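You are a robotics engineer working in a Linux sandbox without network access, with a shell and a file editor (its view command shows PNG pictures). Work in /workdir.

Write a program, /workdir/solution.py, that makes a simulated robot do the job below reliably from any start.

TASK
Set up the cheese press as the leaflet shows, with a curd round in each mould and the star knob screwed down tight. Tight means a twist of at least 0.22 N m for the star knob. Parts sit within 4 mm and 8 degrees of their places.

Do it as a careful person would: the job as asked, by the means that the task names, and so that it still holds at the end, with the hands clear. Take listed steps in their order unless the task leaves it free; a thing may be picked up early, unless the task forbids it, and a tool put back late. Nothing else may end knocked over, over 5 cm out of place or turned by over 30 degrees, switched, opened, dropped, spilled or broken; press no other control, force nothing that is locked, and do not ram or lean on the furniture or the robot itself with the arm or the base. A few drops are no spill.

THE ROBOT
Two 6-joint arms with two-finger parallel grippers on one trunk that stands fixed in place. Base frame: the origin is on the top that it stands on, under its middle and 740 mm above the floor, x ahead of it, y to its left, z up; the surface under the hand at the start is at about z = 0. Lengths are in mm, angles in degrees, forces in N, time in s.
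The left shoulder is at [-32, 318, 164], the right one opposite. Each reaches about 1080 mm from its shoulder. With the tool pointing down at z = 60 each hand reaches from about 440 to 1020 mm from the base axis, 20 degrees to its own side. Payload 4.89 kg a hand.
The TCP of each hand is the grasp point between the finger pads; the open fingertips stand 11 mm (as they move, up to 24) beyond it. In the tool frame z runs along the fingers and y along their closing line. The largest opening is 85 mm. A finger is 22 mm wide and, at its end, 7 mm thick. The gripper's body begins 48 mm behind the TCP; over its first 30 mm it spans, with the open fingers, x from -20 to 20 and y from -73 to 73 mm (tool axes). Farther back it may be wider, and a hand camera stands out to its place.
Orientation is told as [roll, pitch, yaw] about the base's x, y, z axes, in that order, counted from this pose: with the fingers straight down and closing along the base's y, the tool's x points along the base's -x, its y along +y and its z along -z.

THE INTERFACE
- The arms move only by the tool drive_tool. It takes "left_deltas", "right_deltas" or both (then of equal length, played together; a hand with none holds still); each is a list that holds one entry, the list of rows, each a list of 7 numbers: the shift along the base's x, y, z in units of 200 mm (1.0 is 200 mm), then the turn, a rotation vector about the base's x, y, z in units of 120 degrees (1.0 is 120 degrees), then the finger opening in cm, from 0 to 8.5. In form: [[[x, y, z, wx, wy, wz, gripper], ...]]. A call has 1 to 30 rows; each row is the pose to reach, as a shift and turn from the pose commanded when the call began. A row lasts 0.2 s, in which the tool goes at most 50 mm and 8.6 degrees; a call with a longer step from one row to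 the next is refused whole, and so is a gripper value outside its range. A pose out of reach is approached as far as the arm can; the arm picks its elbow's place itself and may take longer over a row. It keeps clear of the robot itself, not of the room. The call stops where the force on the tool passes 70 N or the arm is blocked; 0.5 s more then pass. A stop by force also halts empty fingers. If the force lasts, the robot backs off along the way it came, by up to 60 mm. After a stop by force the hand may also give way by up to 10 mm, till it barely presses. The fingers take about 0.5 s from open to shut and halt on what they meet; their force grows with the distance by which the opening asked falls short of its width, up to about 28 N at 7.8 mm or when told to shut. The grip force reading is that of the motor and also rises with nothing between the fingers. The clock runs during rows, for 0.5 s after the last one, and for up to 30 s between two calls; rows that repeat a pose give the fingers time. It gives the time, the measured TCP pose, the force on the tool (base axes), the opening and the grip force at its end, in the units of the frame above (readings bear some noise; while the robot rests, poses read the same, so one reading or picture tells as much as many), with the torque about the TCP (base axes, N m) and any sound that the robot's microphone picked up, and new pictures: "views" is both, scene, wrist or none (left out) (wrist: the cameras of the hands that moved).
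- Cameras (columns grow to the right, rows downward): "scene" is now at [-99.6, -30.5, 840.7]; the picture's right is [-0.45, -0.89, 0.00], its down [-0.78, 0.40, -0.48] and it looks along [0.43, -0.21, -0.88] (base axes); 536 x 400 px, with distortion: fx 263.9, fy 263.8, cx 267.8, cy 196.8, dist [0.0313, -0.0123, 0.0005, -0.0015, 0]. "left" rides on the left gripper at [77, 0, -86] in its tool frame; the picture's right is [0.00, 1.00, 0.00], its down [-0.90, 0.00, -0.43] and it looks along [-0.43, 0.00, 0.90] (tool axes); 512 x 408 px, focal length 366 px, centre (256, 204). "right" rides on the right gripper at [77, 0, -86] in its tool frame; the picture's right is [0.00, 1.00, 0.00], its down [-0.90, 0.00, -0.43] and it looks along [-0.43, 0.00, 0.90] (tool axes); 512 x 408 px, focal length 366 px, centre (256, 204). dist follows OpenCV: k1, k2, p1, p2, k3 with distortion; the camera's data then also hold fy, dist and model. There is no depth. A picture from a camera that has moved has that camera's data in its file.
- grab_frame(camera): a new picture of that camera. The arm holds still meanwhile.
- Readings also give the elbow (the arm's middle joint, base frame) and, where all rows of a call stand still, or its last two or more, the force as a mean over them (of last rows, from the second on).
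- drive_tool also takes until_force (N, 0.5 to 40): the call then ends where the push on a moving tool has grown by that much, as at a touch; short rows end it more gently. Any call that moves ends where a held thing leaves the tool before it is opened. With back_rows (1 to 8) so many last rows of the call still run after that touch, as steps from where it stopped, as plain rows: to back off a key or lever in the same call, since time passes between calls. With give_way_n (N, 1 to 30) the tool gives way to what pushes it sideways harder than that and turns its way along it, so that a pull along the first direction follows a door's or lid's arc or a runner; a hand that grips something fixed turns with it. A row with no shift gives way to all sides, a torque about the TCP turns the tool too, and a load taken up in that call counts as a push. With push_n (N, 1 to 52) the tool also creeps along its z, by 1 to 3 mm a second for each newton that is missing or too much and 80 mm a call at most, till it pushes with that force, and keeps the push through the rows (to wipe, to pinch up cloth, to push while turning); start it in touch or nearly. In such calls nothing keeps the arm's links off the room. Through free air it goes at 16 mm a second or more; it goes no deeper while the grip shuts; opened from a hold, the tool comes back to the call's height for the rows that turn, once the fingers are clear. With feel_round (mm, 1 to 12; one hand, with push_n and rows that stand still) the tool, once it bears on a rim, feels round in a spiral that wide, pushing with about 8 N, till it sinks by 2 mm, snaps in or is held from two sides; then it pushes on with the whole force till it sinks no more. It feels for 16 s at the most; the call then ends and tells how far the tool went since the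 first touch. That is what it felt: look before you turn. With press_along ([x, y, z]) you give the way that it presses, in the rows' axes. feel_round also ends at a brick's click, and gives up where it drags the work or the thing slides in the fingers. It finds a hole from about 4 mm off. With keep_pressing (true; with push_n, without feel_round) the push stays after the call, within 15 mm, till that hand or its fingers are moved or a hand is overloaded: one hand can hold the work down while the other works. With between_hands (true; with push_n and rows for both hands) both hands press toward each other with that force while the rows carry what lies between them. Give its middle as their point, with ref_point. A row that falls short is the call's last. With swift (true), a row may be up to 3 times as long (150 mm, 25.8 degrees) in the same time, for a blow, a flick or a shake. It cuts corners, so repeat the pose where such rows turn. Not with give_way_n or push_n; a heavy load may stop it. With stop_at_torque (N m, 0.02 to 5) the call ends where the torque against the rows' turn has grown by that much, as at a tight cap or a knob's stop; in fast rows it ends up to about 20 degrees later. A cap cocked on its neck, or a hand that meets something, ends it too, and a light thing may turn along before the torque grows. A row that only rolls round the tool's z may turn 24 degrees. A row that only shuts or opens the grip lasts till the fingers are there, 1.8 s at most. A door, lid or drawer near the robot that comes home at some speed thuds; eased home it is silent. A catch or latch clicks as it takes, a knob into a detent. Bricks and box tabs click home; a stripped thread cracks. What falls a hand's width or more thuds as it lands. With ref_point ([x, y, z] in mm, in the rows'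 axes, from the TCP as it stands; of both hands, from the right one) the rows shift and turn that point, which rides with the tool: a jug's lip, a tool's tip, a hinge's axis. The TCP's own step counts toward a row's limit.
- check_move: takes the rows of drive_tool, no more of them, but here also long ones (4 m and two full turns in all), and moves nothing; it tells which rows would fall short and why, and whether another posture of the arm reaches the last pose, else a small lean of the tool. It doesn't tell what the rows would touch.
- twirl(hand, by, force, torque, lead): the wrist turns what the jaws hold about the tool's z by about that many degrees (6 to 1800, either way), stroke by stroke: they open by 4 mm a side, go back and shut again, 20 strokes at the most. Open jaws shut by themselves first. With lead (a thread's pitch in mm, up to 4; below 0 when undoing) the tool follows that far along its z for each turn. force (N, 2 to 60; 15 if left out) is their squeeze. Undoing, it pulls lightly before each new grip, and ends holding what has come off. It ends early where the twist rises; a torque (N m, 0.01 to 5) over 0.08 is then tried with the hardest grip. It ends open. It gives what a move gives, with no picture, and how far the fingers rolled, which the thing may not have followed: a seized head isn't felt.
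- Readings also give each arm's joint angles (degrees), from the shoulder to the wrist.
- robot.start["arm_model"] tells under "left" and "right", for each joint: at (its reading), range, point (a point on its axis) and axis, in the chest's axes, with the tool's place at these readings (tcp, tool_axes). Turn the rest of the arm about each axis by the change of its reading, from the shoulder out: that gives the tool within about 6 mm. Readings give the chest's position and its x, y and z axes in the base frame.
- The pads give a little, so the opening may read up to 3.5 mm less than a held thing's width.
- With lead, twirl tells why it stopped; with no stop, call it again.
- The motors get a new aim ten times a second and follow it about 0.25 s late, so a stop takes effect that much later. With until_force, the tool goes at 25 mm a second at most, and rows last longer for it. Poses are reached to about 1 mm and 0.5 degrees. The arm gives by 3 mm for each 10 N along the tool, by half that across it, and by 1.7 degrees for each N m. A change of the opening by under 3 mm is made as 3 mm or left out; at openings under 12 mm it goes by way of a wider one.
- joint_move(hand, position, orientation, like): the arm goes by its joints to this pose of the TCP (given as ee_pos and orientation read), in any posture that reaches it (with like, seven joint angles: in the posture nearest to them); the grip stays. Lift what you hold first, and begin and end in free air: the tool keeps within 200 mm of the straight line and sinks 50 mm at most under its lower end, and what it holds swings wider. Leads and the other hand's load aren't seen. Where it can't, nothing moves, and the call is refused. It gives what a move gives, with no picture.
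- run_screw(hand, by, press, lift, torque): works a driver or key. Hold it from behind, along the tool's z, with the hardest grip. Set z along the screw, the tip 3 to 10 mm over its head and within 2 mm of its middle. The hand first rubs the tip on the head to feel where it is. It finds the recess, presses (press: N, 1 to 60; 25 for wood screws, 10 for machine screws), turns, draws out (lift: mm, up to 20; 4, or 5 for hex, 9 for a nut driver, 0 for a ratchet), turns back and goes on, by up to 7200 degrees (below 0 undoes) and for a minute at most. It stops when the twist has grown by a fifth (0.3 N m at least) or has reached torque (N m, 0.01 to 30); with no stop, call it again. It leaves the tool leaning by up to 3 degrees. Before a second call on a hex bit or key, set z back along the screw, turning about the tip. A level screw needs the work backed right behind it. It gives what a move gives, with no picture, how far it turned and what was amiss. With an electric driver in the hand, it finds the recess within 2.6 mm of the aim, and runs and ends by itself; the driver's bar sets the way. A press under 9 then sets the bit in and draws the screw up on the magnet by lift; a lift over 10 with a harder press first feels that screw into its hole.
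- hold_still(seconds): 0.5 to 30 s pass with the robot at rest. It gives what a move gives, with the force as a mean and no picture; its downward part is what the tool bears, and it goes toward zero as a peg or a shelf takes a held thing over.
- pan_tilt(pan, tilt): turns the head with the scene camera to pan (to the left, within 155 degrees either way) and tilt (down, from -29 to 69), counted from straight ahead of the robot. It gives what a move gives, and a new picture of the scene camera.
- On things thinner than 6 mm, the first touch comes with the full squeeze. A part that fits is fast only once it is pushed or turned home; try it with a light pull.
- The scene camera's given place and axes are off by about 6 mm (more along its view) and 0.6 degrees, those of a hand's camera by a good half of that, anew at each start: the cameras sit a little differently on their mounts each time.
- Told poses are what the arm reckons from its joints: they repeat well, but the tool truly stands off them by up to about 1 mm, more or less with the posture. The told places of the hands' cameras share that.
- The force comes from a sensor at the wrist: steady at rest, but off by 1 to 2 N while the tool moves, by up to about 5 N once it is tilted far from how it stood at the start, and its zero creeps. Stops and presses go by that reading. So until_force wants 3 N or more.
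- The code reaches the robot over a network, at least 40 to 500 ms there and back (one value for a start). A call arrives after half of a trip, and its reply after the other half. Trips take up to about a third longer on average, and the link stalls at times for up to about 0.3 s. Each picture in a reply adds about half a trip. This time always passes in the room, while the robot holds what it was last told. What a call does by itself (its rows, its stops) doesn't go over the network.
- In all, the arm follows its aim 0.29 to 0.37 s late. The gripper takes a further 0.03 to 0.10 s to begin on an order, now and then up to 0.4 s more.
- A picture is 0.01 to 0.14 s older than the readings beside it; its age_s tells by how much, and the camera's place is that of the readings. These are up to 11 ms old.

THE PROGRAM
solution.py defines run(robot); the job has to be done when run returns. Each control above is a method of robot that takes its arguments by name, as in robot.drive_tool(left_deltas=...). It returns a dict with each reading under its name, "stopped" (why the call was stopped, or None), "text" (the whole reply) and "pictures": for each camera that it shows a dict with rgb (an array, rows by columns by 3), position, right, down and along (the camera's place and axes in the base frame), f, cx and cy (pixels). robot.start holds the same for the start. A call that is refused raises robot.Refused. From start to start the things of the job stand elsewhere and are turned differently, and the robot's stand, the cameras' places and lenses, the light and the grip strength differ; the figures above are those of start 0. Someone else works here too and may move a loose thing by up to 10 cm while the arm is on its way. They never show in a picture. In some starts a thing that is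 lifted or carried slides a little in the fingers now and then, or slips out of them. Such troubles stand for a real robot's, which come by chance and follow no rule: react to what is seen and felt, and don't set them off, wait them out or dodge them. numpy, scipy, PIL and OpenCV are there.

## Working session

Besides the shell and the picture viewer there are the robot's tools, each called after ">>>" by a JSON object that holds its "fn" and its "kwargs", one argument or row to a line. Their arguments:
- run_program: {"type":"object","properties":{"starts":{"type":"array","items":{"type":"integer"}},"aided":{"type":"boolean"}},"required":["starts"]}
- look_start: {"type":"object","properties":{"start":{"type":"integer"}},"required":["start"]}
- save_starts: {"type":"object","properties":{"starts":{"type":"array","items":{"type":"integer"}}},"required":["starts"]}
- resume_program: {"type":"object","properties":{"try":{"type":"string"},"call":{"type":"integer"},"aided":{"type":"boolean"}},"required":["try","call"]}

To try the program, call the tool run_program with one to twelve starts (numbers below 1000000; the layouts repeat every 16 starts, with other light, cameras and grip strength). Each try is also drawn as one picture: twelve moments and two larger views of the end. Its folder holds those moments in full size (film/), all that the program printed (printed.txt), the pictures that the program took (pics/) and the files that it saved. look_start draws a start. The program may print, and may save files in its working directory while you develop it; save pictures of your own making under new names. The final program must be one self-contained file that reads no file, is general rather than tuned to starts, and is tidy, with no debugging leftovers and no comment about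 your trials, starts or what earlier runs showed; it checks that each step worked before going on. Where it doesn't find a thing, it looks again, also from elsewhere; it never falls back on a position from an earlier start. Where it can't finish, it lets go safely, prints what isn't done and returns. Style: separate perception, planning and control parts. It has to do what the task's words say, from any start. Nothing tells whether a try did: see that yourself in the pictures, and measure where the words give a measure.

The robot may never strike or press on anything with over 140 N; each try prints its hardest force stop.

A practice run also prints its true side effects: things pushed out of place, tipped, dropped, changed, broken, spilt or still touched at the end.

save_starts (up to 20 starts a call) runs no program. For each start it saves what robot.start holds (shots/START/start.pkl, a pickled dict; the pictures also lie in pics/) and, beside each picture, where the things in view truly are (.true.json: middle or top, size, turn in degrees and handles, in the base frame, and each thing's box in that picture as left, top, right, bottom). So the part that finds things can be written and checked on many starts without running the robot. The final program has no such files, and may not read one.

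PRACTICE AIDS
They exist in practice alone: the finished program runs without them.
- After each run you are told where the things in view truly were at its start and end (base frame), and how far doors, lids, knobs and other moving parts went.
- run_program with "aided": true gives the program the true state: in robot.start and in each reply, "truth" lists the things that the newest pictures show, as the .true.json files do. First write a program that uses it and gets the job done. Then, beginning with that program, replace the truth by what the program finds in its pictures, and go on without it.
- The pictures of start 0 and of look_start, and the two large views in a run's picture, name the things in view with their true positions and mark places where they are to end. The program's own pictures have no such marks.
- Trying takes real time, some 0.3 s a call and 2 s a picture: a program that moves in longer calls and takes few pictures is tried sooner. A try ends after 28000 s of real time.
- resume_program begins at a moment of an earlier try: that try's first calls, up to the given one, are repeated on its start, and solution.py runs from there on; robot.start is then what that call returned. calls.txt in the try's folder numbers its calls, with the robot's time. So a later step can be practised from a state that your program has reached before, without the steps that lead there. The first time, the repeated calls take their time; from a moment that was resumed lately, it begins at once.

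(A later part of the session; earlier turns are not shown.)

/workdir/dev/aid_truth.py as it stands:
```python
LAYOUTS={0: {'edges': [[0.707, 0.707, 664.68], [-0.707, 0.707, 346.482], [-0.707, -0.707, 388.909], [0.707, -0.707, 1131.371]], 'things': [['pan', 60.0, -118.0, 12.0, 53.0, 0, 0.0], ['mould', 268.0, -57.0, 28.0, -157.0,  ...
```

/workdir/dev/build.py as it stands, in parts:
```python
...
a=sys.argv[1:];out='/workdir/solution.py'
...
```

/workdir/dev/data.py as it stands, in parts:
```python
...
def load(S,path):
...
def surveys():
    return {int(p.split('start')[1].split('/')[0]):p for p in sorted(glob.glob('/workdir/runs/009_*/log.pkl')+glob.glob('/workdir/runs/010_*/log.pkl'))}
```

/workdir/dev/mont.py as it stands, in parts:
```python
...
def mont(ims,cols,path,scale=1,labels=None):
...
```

```bash
cd /workdir && cat dev/src/27_survey.py dev/src/40_control.py dev/src/45_moves.py dev/aid.py dev/data.py dev/show.py dev/fake.py dev/mont.py dev/e_survey.py dev/e_orbit.py dev/build.py dev/t5.py; head -c 1500 dev/aid_truth.py
```

```text
class Survey:
    """Chooses high viewpoints, one after another, until the table has been seen all over."""

    def __init__(self, room, lens, camera_in_tool):
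        self.room, self.lens, self.camera_in_tool = room, lens, camera_in_tool
        steps = np.arange(-1200.0, 1201.0, 50.0)
        cells = at_height(lattice(steps, steps), 0.0)
        from_feet = np.min([np.linalg.norm((cells - FOOT[hand])[:, :2], axis=1) for hand in HANDS], axis=0)
        on_table = room.within_edges(cells).min(axis=1) > 20
        self.cells = cells[on_table & (from_feet > 100) & (from_feet < 950) & (np.hypot(*cells.T[:2]) > 60)]
        self.need = np.ones(len(self.cells))

    def viewpoints(self, hand, other_joints):
        """Postures that look down from high up, and which cells each one shows."""
        spots = self.cells[(self.cells[:, :2] % 100 == 0).all(axis=1)]
        tools = np.array([shift(x, y, 335.0) @ pointing_down(yaw, tilt) for x, y, _ in spots
                          for yaw in range(0, 360, 60) for tilt in (25.0,)])
        joints = joint_angles(hand, tools)
        free = Space(self.room, hand, other_joints=other_joints).travel_margins(joints) > 10
        ones, others, radii = some(arm_capsules(hand, joints[free]), slice(0, 3))
        other_arm = [part[0] if part.ndim > 1 else part
                     for part in some(arm_capsules(OTHER[hand], other_joints), slice(0, 3))]
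        cameras = [Camera(tool @ self.camera_in_tool, self.lens, tool, capsules=[(one, other, radii), other_arm])
                   for tool, one, other in zip(tools[free], ones, others)]
        return joints[free], np.array([camera.shows(self.cells + 20 * UP, 25) for camera in cameras])

    def tour(self, hand, start, other_joints, least_gain):
        """The postures that are still worth a picture, in a handy order."""
        joints, shown = self.viewpoints(hand, other_joints)
        nearer = np.linalg.norm(self.cells - FOOT[hand], axis=1) < np.linalg.norm(self.cells - FOOT[OTHER[hand]], axis=1)
        chosen = []
        while len(joints):
            gains = shown @ (self.need * np.where(nearer, 1.0, 0.5))
            for done in chosen:
                gains[joint_distance(joints, done) < 120] = 0
            best = np.argmax(gains - joint_distance(joints, start) / 150)
            if gains[best] < least_gain:
                break
            chosen.append(joints[best])
            self.need[shown[best]] *= 0.3
        order = [start]
        while chosen:
            order.append(chosen.pop(np.argmin(joint_distance(np.array(chosen), order[-1]))))
        return order[1:]
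# =============================================================================
# CONTROL
# =============================================================================

class Arms:
    """Moves the two arms and keeps their latest readings."""

    def __init__(self, robot):
        self.robot, self.reading = robot, robot.start
        self.opening = dict.fromkeys(HANDS, WIDE_OPEN)

    def call(self, control, **arguments):
        try:
            self.reading = {**self.reading, "stopped": None, **getattr(self.robot, control)(**arguments)}
        except self.robot.Refused as refusal:
            raise Trouble(f"{control} was refused: {refusal}") from refusal
        return self.reading

    def pose(self, hand):
        pose = shift(*self.reading[hand + "_ee_pos"])
        pose[:3, :3] = Rotation.from_euler("xyz", self.reading[hand + "_orientation"], degrees=True).as_matrix()
        return pose @ pointing_down()

    def joints(self, hand):
        return np.delete(np.array(self.reading[hand + "_joint angles"], float), 2)

    def width(self, hand):
        return self.reading[hand + "_grip_width"]

    def drive(self, hand, poses, **options):
        """One call that takes the tool through poses. Tells why it was stopped, if it was."""
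        start = self.pose(hand)
        rows = np.column_stack([(poses[:, :3, 3] - start[:3, 3]) / 200, turn_between(start, poses) / 120,
                                np.full(len(poses), self.opening[hand] / 10)])
        return self.call("drive_tool", **{hand + "_deltas": [rows.tolist()]}, **options)["stopped"]

    def play(self, hand, poses):
        """Takes the tool through any number of poses, and checks that it got there."""
        while len(poses):
            swings = np.linalg.norm(turn_between(np.concatenate([[self.pose(hand)], poses[:-1]]), poses), axis=1)
            count = min(30, np.searchsorted(np.cumsum(swings), 165.0))
            stopped = self.drive(hand, poses[:count])
            reached, wanted, poses = self.pose(hand), poses[count - 1], poses[count:]
            if stopped:
                raise Trouble(f"the {hand} arm was stopped: {stopped}")
            if np.linalg.norm((reached - wanted)[:3, 3]) > 5 or np.linalg.norm(turn_between(reached, wanted)) > 2.5:
                raise Trouble(f"the {hand} arm fell short")

    def line(self, hand, pose, step=45.0):
        self.play(hand, steps_between(self.pose(hand), pose, step))

    def follow(self, hand, postures):
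        """Goes through postures in straight joint moves."""
        legs = [np.linspace(one, other, int(joint_distance(one, other) / 2) + 2)
                for one, other in zip(postures, postures[1:])]
        tools = tool_poses(hand, np.vstack(legs))
        rows = np.maximum(np.linalg.norm(np.diff(tools[:, :3, 3], axis=0), axis=1) / 42,
                          np.linalg.norm(turn_between(tools[:-1], tools[1:]), axis=1) / 7.4).cumsum()
        eased = np.concatenate([[0.4], np.arange(1.1, rows[-1] - 0.4), [rows[-1] - 0.4]]).clip(0, rows[-1])
        self.play(hand, tools[np.append(np.searchsorted(rows, np.sort(eased)) + 1, -1)])

    def grip(self, hand, opening):
        self.opening[hand] = float(np.clip(opening, 0, WIDE_OPEN))
        self.drive(hand, self.pose(hand)[None])

    def surroundings(self, hand):
        """What of the robot may stand in a camera's view."""
        links = [some(arm_capsules(arm, self.joints(arm)), slice(0, 5 if arm == hand else None)) for arm in HANDS]
        return [(ones[0], others[0], radii) for ones, others, radii in links]

    def look(self, hand):
        picture = self.call("grab_frame", camera=hand)["pictures"][hand]
        return View(picture, tool=self.pose(hand), opening=self.width(hand), capsules=self.surroundings(hand))

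    def look_round(self, pan, tilt):
        picture = self.call("pan_tilt", pan=pan, tilt=tilt)["pictures"]["scene"]
        return View(picture, capsules=self.surroundings(None))


class Mover:
    """Takes the arms about the room, and each one out of the other's way."""

    def __init__(self, arms, room):
        self.arms, self.room = arms, room
        self.load = dict.fromkeys(HANDS)

    def space(self, hand, without=()):
        return Space(self.room, hand, without, self.arms.joints(OTHER[hand]))

    def travel(self, hand, goal):
        route = self.space(hand).route(self.arms.joints(hand), goal, self.arms.opening[hand], self.load[hand])
        if joint_distance(route[0], route[-1]) > 2:
            self.arms.follow(hand, route)

    def make_room(self, hand, postures, always=False):
        """Folds the other arm away if it stands too near to postures of this one."""
        other, wanted = OTHER[hand], arm_capsules(hand, postures, WIDE_OPEN, self.load[hand])
        if not always and arm_gaps(other, self.arms.joints(other)[None], wanted)[0] > 60:
            return
        rests = folded(np.arange(-160.0, 161.0, 16.0), [np.clip(self.arms.joints(other)[5], -120, 120)])
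        rests = rests[self.space(other).travel_margins(rests) > 5]
        gaps = arm_gaps(other, rests, wanted)
        merits = np.minimum(gaps, 60) * 10 + np.minimum(gaps, 300) - joint_distance(rests, self.arms.joints(other)) / 25
        for rest in rests[np.argsort(-merits)[:3]]:
            try:
                return self.travel(other, rest)
            except Trouble as trouble:
                print(trouble)
        raise Trouble(f"the {other} arm cannot be folded away")
import pickle,time
KIND={'drip pan':'pan','cheese mould':'mould','curd round':'curd','wooden follower':'follower','press bar':'bar','press spring':'spring','thrust washer':'washer','star knob':'knob','cheese slate':'slate','leaflet':'leaflet','drying board':'board','press base':'base'}
LOG=[]
def logged(arms,tag,extra=None):
    o=arms.reading
    LOG.append(dict(tag=tag,extra=extra,reading={k:o[k] for k in o if k not in('pictures','text','arm_model')},picture={c:dict(p,rgb=cv2.imencode('.png',p['rgb'])[1]) for c,p in o['pictures'].items()}))
def savelog(): pickle.dump(LOG,open('log.pkl','wb'))
def note(*a):
    with open('notes.txt','a') as f: print(*a,file=f)
def layout_room(s):
    room=Room(np.array(LAYOUTS[s]['edges']));room.travel_height=LOW_TRAVEL
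    for k,x,y,z,yaw,tilt,foot in LAYOUTS[s]['things']:
        if k in SKINS:
            pose=standing(x,y,0 if tilt else foot,yaw)
            if tilt==90: pose=standing(x,y,z,yaw)@turn(y=90)@shift(z=-15)
            elif tilt: pose=standing(x,y,z-23,yaw)
            room.things.append(Thing(k,pose))
        else: room.clutter=np.vstack([room.clutter,skin([disc(65,0,90,x,y)],12)])
    return room
def which_layout(robot):
    T=robot.start['truth']
    return max(LAYOUTS,key=lambda s:sum(any(np.hypot(t['centre'][0]-u[1],t['centre'][1]-u[2])<3 for u in LAYOUTS[s]['things']) for t in T))
def aided_start(robot):
    arms=Arms(robot);room=layout_room(which_layout(robot));mover=Mover(arms,room)
    for h in HANDS:
        p=arms.pose(h);p[2,3]=max(p[2,3],340);arms.line(h,p)
    return arms,room,mover
"""loads logged pictures as Views"""
import pickle,glob,cv2,numpy as np
from layouts import KIND,merge
class _R: Refused=Exception
def load(S,path):
    out=[]
    for l in pickle.load(open(path,'rb')):
        r=_R();r.start=l['reading'];a=S.Arms(r)
        for cam,p in l['picture'].items():
            if l['tag']=='scene' and cam!='scene': continue
            p=dict(p);p['rgb']=cv2.imdecode(p['rgb'],1)
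            v=S.View(p,capsules=a.surroundings(None)) if cam=='scene' else S.View(p,tool=a.pose(cam),opening=a.width(cam),capsules=a.surroundings(cam))
            v.cam=cam;v.tag=l['tag'];v.truth=l['reading'].get('truth',[]);v.raw=p['rgb'];v.reading=l['reading'];v.extra=l.get('extra');out.append(v)
    return out
def true_thing(S,t):
    k=KIND.get(t['name'])
    if k is None: return None
    return S.Thing(k,S.standing(*t['centre'][:2],t['foot_top_z'][0],t['yaw']))
def surveys():
    return {int(p.split('start')[1].split('/')[0]):p for p in sorted(glob.glob('/workdir/runs/009_*/log.pkl')+glob.glob('/workdir/runs/010_*/log.pkl'))}
import cv2,numpy as np,json
def fileview(S,path,opening=None):
    d=json.load(open(path.replace('.png','.json')));d['rgb']=cv2.imread(path)[...,::-1].copy()
    cam,_=S.camera_of(d)
    M=np.eye(4);M[:3,:3]=S.Rotation.from_matrix(np.array([[0,1,0],[-0.9026,0,-0.4305],[-0.4305,0,0.9026]]).T).as_matrix();M[:3,3]=[77,0,-86]
    v=S.View(d,tool=cam@S.inverse(M),opening=opening or 85.);v.raw=d['rgb'];return v
def overlay(S,v,things,others=(),zoom=4,pad=12,box=None,size=None,dots=True):
    P=[v.pixels(S.moved(t.pose,S.visible_edges(v,t,others)[0])) for t in things]
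    A=np.vstack(P)
    if box is None:
        if not len(A): return np.zeros((50,50,3),np.uint8)
        box=(*np.maximum(A.min(0)-pad,0).astype(int),*(A.max(0)+pad).astype(int))
    x0,y0,x1,y1=box
    im=v.raw[y0:y1,x0:x1,::-1]
    if size: zoom=size/max(im.shape[:2])
    im=cv2.resize(im,None,fx=zoom,fy=zoom,interpolation=cv2.INTER_CUBIC)
    im=np.clip(255*(im/255.)**0.75*1.1,0,255).astype(np.uint8)
    if dots:
      for p in A: cv2.circle(im,tuple((((p-(x0,y0)+.5)*zoom-.5)*16).astype(int)),14,(0,0,255),-1,cv2.LINE_AA,4)
    return im
"""a kinematic stand-in for the robot, to test planning offline"""
import pickle,numpy as np
from scipy.spatial.transform import Rotation
class Fake:
    class Refused(Exception): pass
    def __init__(s,S,start):
        s.S=S;s.start=pickle.load(open(f'/workdir/shots/{start}/start.pkl','rb'));s.o=dict(s.start);s.t=0
        a=S.Arms(s);s.T={h:a.pose(h) for h in S.HANDS};s.path=[]
    def drive_tool(s,left_deltas=None,right_deltas=None,**kw):
        S=s.S
        for h,d in (('left',left_deltas),('right',right_deltas)):
            if d is None: continue
            rows=np.array(d[0]);assert 1<=len(rows)<=30
            T0=s.T[h];P=T0
            for r in rows:
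                T=S.turn(*(r[3:6]*120))@T0;T[:3,3]=T0[:3,3]+r[:3]*200
                assert np.linalg.norm(T[:3,3]-P[:3,3])<=50 and np.linalg.norm(S.turn_between(P,T))<=8.6,(T-P)
                P=T
            s.T[h]=P;q=S.joint_angles(h,P)[0];assert np.isfinite(q).all()
            s.o[h+'_ee_pos']=P[:3,3].round(1);s.o[h+'_orientation']=Rotation.from_matrix((P@S.pointing_down())[:3,:3]).as_euler('xyz',degrees=True)
            s.o[h+'_joint angles']=np.insert(q,2,0);s.o[h+'_grip_width']=rows[-1,6]*10;s.t+=0.2*len(rows)+0.8
        s.o['time_s']=round(s.t,1);return dict(s.o)
    def grab_frame(s,camera): return dict(s.o,pictures={camera:dict(s.start['pictures'][camera])})
    def pan_tilt(s,pan,tilt): return s.grab_frame('scene')
import sys,cv2,numpy as np
def mont(ims,cols,path,scale=1,labels=None):
    h=max(i.shape[0] for i in ims);w=max(i.shape[1] for i in ims)
    rows=(len(ims)+cols-1)//cols
    M=np.zeros((rows*h,cols*w,3),np.uint8)
    for k,i in enumerate(ims):
        if i.ndim==2: i=np.dstack([i]*3)
        r,c=divmod(k,cols); M[r*h:r*h+i.shape[0],c*w:c*w+i.shape[1]]=i
        if labels: cv2.putText(M,str(labels[k]),(c*w+4,r*h+16),0,0.55,(0,255,255),2)
    if scale!=1: M=cv2.resize(M,None,fx=scale,fy=scale,interpolation=cv2.INTER_CUBIC if scale>1 else cv2.INTER_AREA)
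    cv2.imwrite(path,M)
if __name__=='__main__':
    out=sys.argv[1];cols=int(sys.argv[2]);sc=float(sys.argv[3])
    mont([cv2.imread(p) for p in sys.argv[4:]],cols,out,sc,['/'.join(p.split('/')[-3:]).replace('/pics','').replace('.png','') for p in sys.argv[4:]])
import pickle,time
LOG=[]
def logged(arms,tag,v):
    o=arms.reading
    LOG.append(dict(tag=tag,reading={k:o[k] for k in o if k not in('pictures','text','arm_model')},picture=o['pictures']))
def run(robot):
    t0=time.time()
    arms=Arms(robot)
    views=[View(robot.start['pictures']['scene'],capsules=arms.surroundings(None))];logged(arms,'scene',0)
    for h in HANDS:
        p=arms.pose(h);p[2,3]=max(p[2,3],340);arms.line(h,p)
    for pan in (-60,55):
        views.append(arms.look_round(pan,55));logged(arms,'scene',0)
    edges=find_table(views);print([(round(np.degrees(np.arctan2(x[1],x[0]))),round(x[2])) for x in edges])
    room=Room(edges);mover=Mover(arms,room)
    cam,lens=camera_of(robot.start['pictures']['left'])
    T=shift(*robot.start['left_ee_pos']);a0=Arms(robot)
    survey=Survey(room,lens,inverse(a0.pose('left'))@cam)
    try:
      for gain in (14,):
        for h in HANDS:
            t=time.time()
            mid=joint_angles(h,np.array([shift(350,y,340)@pointing_down(0,0) for y in (-200,0,200)]))
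            mover.make_room(h,mid[np.isfinite(mid).all(axis=1)],always=True)
            print('parked',arms.joints(OTHER[h]),round(time.time()-t,1));t=time.time()
            tour=survey.tour(h,arms.joints(h),arms.joints(OTHER[h]),gain)
            print(h,len(tour),'views; unseen',(survey.need==1).sum(),'of',len(survey.need),'plan',round(time.time()-t,1))
            for q in tour:
                mover.travel(h,q);arms.look(h);logged(arms,'survey',0)
                print(' ',arms.reading['time_s'],arms.pose(h)[:3,3],round(time.time()-t0))
    finally:
        for l in LOG:
            for p in l['picture'].values(): p['rgb']=cv2.imencode('.png',p['rgb'])[1]
        pickle.dump(LOG,open('log.pkl','wb'))
CAM=np.eye(4);CAM[:3,:3]=Rotation.from_matrix(np.array([[0,1,0],[-0.9026,0,-0.4305],[-0.4305,0,0.9026]]).T).as_matrix();CAM[:3,3]=[77,0,-86]
def run(robot):
  arms,room,mover=aided_start(robot);room.travel_height=35
  try:
    for h in HANDS:
      for kind,hz,dist in (('base',20,330),('base',172,150),('pan',10,210),('mould',35,190),('curd',25,185),('follower',25,185),('bar',8,180),('spring',15,165),('washer',5,165),('knob',12,170),('board',10,200)):
        t=min(room.all(kind),key=lambda t:np.linalg.norm(t.pose[:3,3]-FOOT[h]))
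        c=moved(t.pose,UP*hz)
        if kind!='base' and np.linalg.norm(c-FOOT[h])>np.linalg.norm(c-FOOT[OTHER[h]])+(100 if h=='left' else -100): continue
        sp=Space(room,h);Q=[]
        for yaw in (0,60,120,180,240,300):
          for tilt in ((25,) if yaw in(60,240) else (-15,-8,0) if yaw in (0,180) else (0,8)):
            R=pointing_down(yaw,tilt);C=R@CAM;T=shift(*(c-C[:3,2]*dist-C[:3,3]))@R
            q=joint_angles(h,T)[0]
            if sp.travel_margins(q)[0]>0: Q.append(q);break
        if not Q: note('none',kind);continue
        Q=np.array(sorted(Q,key=lambda q:q[5]*(1 if arms.joints(h)[5]<0 else -1)))
        mover.make_room(h,Q)
        for q in Q:
            try: mover.travel(h,q);arms.look(h);logged(arms,kind,(t.pose,dist))
            except Trouble as e: note(kind,e)
  finally: savelog()
"""build.py [extra files...] : joins dev/src/*.py (and extras) into solution.py ; with -o path to write elsewhere"""
import glob,sys
a=sys.argv[1:];out='/workdir/solution.py'
if '-o' in a: i=a.index('-o');out=a[i+1];del a[i:i+2]
parts=[open(f).read().strip('\n') for f in sorted(glob.glob('/workdir/dev/src/*.py'))+a]
open(out,'w').write('\n\n\n'.join(parts)+'\n')
import sol as S,data,show,numpy as np,sys,collections,pickle
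from mont import mont
np.set_printoptions(precision=2,suppress=True,linewidth=200)
exec(open('aid_truth.py').read())
def groups(s):
    V=data.load(S,f'../runs/011_start{s}/log.pkl')
    G=collections.defaultdict(list)
    for v in V: G[(v.cam,v.tag,v.extra[1])].append(v)
    return V,G
def calib(s):
    V,G=groups(s);TH={}
    for cam in S.HANDS:
        W=[v for v in V if v.cam==cam]
        L=data.merge([v.truth for v in W]);T=[data.true_thing(S,t) for t in L if t['name'] in data.KIND and not t['tilt'] and t['name']!='leaflet']
        P0=[t.pose for t in T]
        use=[t for t in T if t.kind in('bar','knob','slate','mould','curd','base','pan','board')]
        S.fit(use,[np.array([1,1,.3,.05,.05,1])]*len(use),W,T,reaches=(12,10,8,6,5,4),mount_spread=np.array([3,3,3,.5,.5,.5]))
        f=S.fit(T,[np.array([1,1,.3,.05,.05,1])]*len(T),W,T,reaches=(4,3,3,2,2,2),mount_spread=np.array([3,3,3,.5,.5,.5]))
        m=W[0].mount;print(s,cam,len(W),'mount',m[:3,3],S.turn_between(np.eye(4),m))
        print('  ',[(t.kind,round(float(x),2),*(t.pose-p)[:3,3].round(1).tolist()) for t,x,p in zip(T,f,P0)])
        TH[cam]=T
    return V,G,TH
if __name__=='__main__':
  for s in (8,10,15):
    V,G,TH=calib(s)
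    pickle.dump({c:([v for v in V if v.cam==c][0].mount,[(t.kind,t.pose) for t in TH[c]]) for c in S.HANDS},open(f'cal{s}.pkl','wb'))
LAYOUTS={0: {'edges': [[0.707, 0.707, 664.68], [-0.707, 0.707, 346.482], [-0.707, -0.707, 388.909], [0.707, -0.707, 1131.371]], 'things': [['pan', 60.0, -118.0, 12.0, 53.0, 0, 0.0], ['mould', 268.0, -57.0, 28.0, -157.0, 0, 0.0], ['curd', 384.0, -526.0, 29.0, -169.0, 0, 6.0], ['follower', 420.0, -155.0, 26.0, 22.0, 0, 0.0], ['mould', 303.0, 35.0, 28.0, 138.0, 0, 0.0], ['curd', 690.0, -471.0, 23.0, 179.0, 0, 0.0], ['follower', 597.0, -561.0, 26.0, 71.0, 0, 0.0], ['bar', 358.0, -102.0, 8.0, 38.0, 0, 0.0], ['spring', 362.0, -217.0, 15.0, -99.0, 0, 0.0], ['washer', 436.0, -573.0, 11.0, -108.0, 0, 6.0], ['knob', 465.0, -336.0, 11.0, -60.0, 0, 0.0], ['slate', 399.0, -516.0, 3.0, -40.0, 0, 0.0], ['leaflet', 705.0, -54.0, 133.0, -45.0, 0, 0.0], ['board', 561.0, -376.0, 14.0, -35.0, 0, 0.0], ['base', 271.0, -294.0, 91.0, -45.0, 0, 0.0], ['milk jug', 229.0, 505.0, 50.0, -33.0, 0, 0.0], ['mortar', 1070.0, -337.0, 45.0, 25.0, 0, 0.0]]}, 1: {'edges': [[0.695, 0.719, 653.226], [-0.719, 0.695, 348.774], [-0.695, -0.719, 394.896], [0.719, -0.695, 1165.402]], 'things': [['pan', 32.0, -204.0, 12.0, -123.0, 0, 0.0], ['mould', 386.0, -204.0, 28.0, 121.0, 0, 0.0], ['follower', 357.0, -455.0, 26.0, -46.0, 0, 0.0], ['mould', 230.0, -20.0, 28.0, 175.0, 0, 0.0], ['curd', 296.0, -609.0, 26.0, -36.0, 10, -1.0], ['follower', 695.0, -275.0, 26.0, 32.0, 0, 0.0], ['bar', 358.0, -68.0, 8.0, -142.0, 0, 0.0], ['spring', 429.0, -102.0, 15.0, -50.0, 0, 0.0], ['washer', 522.0, -216.0, 5.0, 44.0, 0, 0.0], ['knob',
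```

View /workdir/start0/pics/000_scene.png

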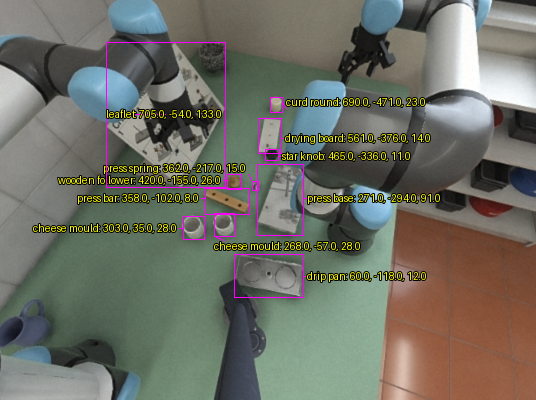

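```bash
cd /workdir/dev && cat layouts.py && python3 - <<'E'
exec(open('aid_truth.py').read())
for s,L in LAYOUTS.items():
    print(s,[round(e[2]) for e in L['edges']],' '.join(f"{t[0][:4]}({t[1]:.0f},{t[2]:.0f}"+(f",y{t[4]:.0f}" if t[0] in('base','pan','bar','leaflet') else '')+(f",t{t[5]}" if t[5] else '')+(f",f{t[6]:.0f}" if t[6] else '')+")" for t in L['things']))
E
```

```text
import json,glob,numpy as np
KIND={'drip pan':'pan','cheese mould':'mould','curd round':'curd','wooden follower':'follower','press bar':'bar','press spring':'spring','thrust washer':'washer','star knob':'knob','cheese slate':'slate','leaflet':'leaflet','drying board':'board','press base':'base'}
def merge(lists):
    out=[]
    for l in lists:
        for t in l:
            if not any(t['name']==u['name'] and np.hypot(t['centre'][0]-u['centre'][0],t['centre'][1]-u['centre'][1])<8 for u in out): out.append(t)
    return out
def layout(s):
    return merge([json.load(open(f))['things'] for f in sorted(glob.glob(f'/workdir/shots/{s}/pics/*.true.json'))])
if __name__=='__main__':
    for s in range(16):
        L=layout(s);print(s,len(L),' '.join(f"{KIND.get(t['name'],t['name'])}({t['centre'][0]:.0f},{t['centre'][1]:.0f},z{t['foot_top_z'][0]:.0f},{t['yaw']:.0f}{',T%d'%t['tilt'] if t['tilt'] else ''})" for t in sorted(L,key=lambda t:t['name'])))
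0 [665, 346, 389, 1131] pan(60,-118,y53) moul(268,-57) curd(384,-526,f6) foll(420,-155) moul(303,35) curd(690,-471) foll(597,-561) bar(358,-102,y38) spri(362,-217) wash(436,-573,f6) knob(465,-336) slat(399,-516) leaf(705,-54,y-45) boar(561,-376) base(271,-294,y-45) milk(229,505) mort(1070,-337)
1 [653, 349, 395, 1165] pan(32,-204,y-123) moul(386,-204) foll(357,-455) moul(230,-20) curd(296,-609,t10,f-1) foll(695,-275) bar(358,-68,y-142) spri(429,-102) wash(522,-216) knob(541,-562) leaf(558,143,y-33) slat(313,-550) curd(394,-618,t10) base(271,-294,y-45) boar(547,-400)
2 [693, 361, 382, 1153] pan(-3,-179,y52) moul(348,-186) curd(558,-535) foll(478,-243) moul(384,-47) curd(222,-542) foll(658,-325) bar(178,-69,y-167) spri(432,-396) wash(440,-540,f6) knob(381,-449,f6) leaf(592,103,y-32) slat(411,-490) base(271,-294,y-45) boar(547,-400) milk(229,505) mort(1070,-337)
3 [715, 384, 377, 1100] pan(71,-96,y53) moul(347,-108) curd(316,-572) foll(534,-185) moul(251,-17) curd(604,-240) foll(392,-523) spri(400,-428,t90,f-4) wash(518,-328,f8) knob(644,-449) leaf(567,105,y-27) slat(444,-392) boar(510,-289) base(272,-223,y-45) bar(170,-342,y-58)
4 [679, 339, 396, 1167] pan(2,-222,y-95) moul(197,-98) curd(415,-482) moul(225,15) curd(273,-589,f6) foll(606,-307) bar(378,-244,y-39) spri(424,-160) wash(458,-399) knob(513,-333,f8) leaf(609,33,y-60) slat(277,-535) base(272,-294,y-45) boar(568,-399) foll(510,-588) milk(229,505) mort(1071,-337)
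5 [715, 506, 347, 1017] pan(115,160,y-124) moul(-94,-59) curd(441,-474) foll(610,-339) moul(286,9) foll(594,-190) bar(38,-184,y-47) spri(316,-94) wash(407,-132,f8) knob(383,-284) boar(449,-207) leaf(567,206,y-56) slat(340,-349) base(201,-153,y-45) curd(226,-344) mort(1000,-195) milk(158,646)
6 [676, 356, 391, 1181] pan(13,-299,y38) moul(322,-46) curd(440,-448,t10,f-2) moul(85,-79) curd(451,-642) foll(603,-582) bar(378,-166,y-179) spri(682,-437) wash(576,-320) knob(436,-291) leaf(643,-59,y-59) base(272,-294,y-45) foll(224,-447) slat(442,-511) boar(547,-400) milk(229,505) mort(1071,-337)
7 [721, 396, 361, 1117] pan(0,-229,y-89) moul(228,116) foll(480,-168) moul(180,-7) curd(603,-480) foll(493,-384) bar(317,-124,y-45) spri(667,-261) wash(415,-94) knob(340,-594) leaf(614,39,y-47) slat(411,-420) base(271,-224,y-45) boar(547,-330) milk(229,576) curd(195,-338)
8 [900, 790, 150, 690] pan(248,253,y4) moul(238,366) curd(125,-177,f6) foll(102,14) moul(467,245) curd(105,95) foll(260,-179) bar(436,36,y-145) spri(357,-85) wash(525,-255) knob(268,-306) leaf(672,103,y-78) mort(769,-545) boar(354,-220) milk(769,645) slat(147,-193) base(234,50,y-90)
9 [721, 389, 346, 1103] pan(50,-157,y49) moul(213,-22) curd(453,-460) foll(461,-217) moul(238,131) foll(422,-111) bar(352,54,y62) spri(379,-550) wash(389,-53) knob(571,-326,f8) leaf(637,80,y-45) base(271,-224,y-45) milk(229,576) boar(596,-305) curd(201,-434,t12,f-3) slat(257,-442)
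10 [900, 690, 150, 780] pan(25,169,y-179) moul(451,-135) foll(279,-220) moul(327,200) curd(547,-311) foll(-4,-181) bar(355,-44,y-91) wash(426,-337) leaf(754,-12,y-85) boar(354,-320) base(234,-50,y-90) slat(194,-288) spri(75,-23) milk(769,545) curd(246,-332,t12,f-1) knob(251,-420) mort(769,-645)
11 [880, 760, 190, 750] pan(60,251,y169) moul(276,191) foll(292,-432) moul(422,233) curd(-31,-301) foll(229,-255) bar(372,-62,y68) spri(284,-97) wash(221,-167) knob(7,-105) leaf(680,-50,y-73) mort(719,-595) boar(304,-270) base(184,0,y-90) milk(719,595) curd(206,-397) slat(144,-237)
12 [714, 382, 354, 1103] pan(16,-240,y128) moul(88,149) curd(368,-372,f6) foll(423,-312) moul(198,-9) curd(481,-445,f6) foll(573,-121) bar(438,-124,y-67) spri(372,-161) knob(538,-545) leaf(682,102,y-45) base(271,-224,y-45) boar(547,-330) milk(229,576) wash(245,-455) slat(411,-420)
13 [665, 346, 396, 1160] pan(5,-223,y60) moul(322,-92) curd(382,-501,f6) foll(452,-227) moul(165,-21) curd(417,-565,t13,f-3) foll(597,-266) bar(415,-133,y-114) spri(535,-548) knob(460,-346,f8) leaf(666,-4,y-58) slat(413,-488) boar(540,-385) base(271,-294,y-45) wash(195,-455) milk(229,505) mort(1070,-337)
14 [920, 710, 150, 790] pan(206,220,y-88) moul(437,268) foll(449,-284) moul(49,187) foll(422,-190) bar(417,26,y34) spri(276,-362,t90,f-4) wash(199,-315,f6) knob(28,-148) leaf(723,-71,y-70) base(234,-50,y-90) boar(333,-311) curd(286,-501) curd(202,-437,t10,f-2) slat(212,-336) milk(769,545) mort(769,-645)
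15 [735, 410, 339, 1110] pan(-4,-222,y-119) moul(329,3) curd(517,-164) foll(458,-118) moul(223,59) curd(553,-495) foll(665,-182) bar(333,-121,y128) spri(436,-246) knob(662,-438) leaf(520,146,y-64) base(271,-224,y-45) slat(411,-420) boar(547,-330) wash(259,-480) milk(229,576) mort(1071,-266)
```

```bash
cd /workdir/dev && python3 build.py -o sol.py && python3 - <<'E'
import sol as S,data,cv2
from mont import mont
P=data.surveys();print({s:len(data.load(S,p)) for s,p in P.items()})
V=data.load(S,P[14])
mont([v.raw[...,::-1] for v in V],4,'../view/a.png',0.8,[v.cam for v in V])
E
```

```text
{0: 16, 11: 18, 5: 17, 8: 18, 1: 3, 10: 18, 12: 11, 13: 16, 14: 18, 15: 18, 2: 18, 3: 10, 4: 17, 6: 16, 7: 11, 9: 11}
```

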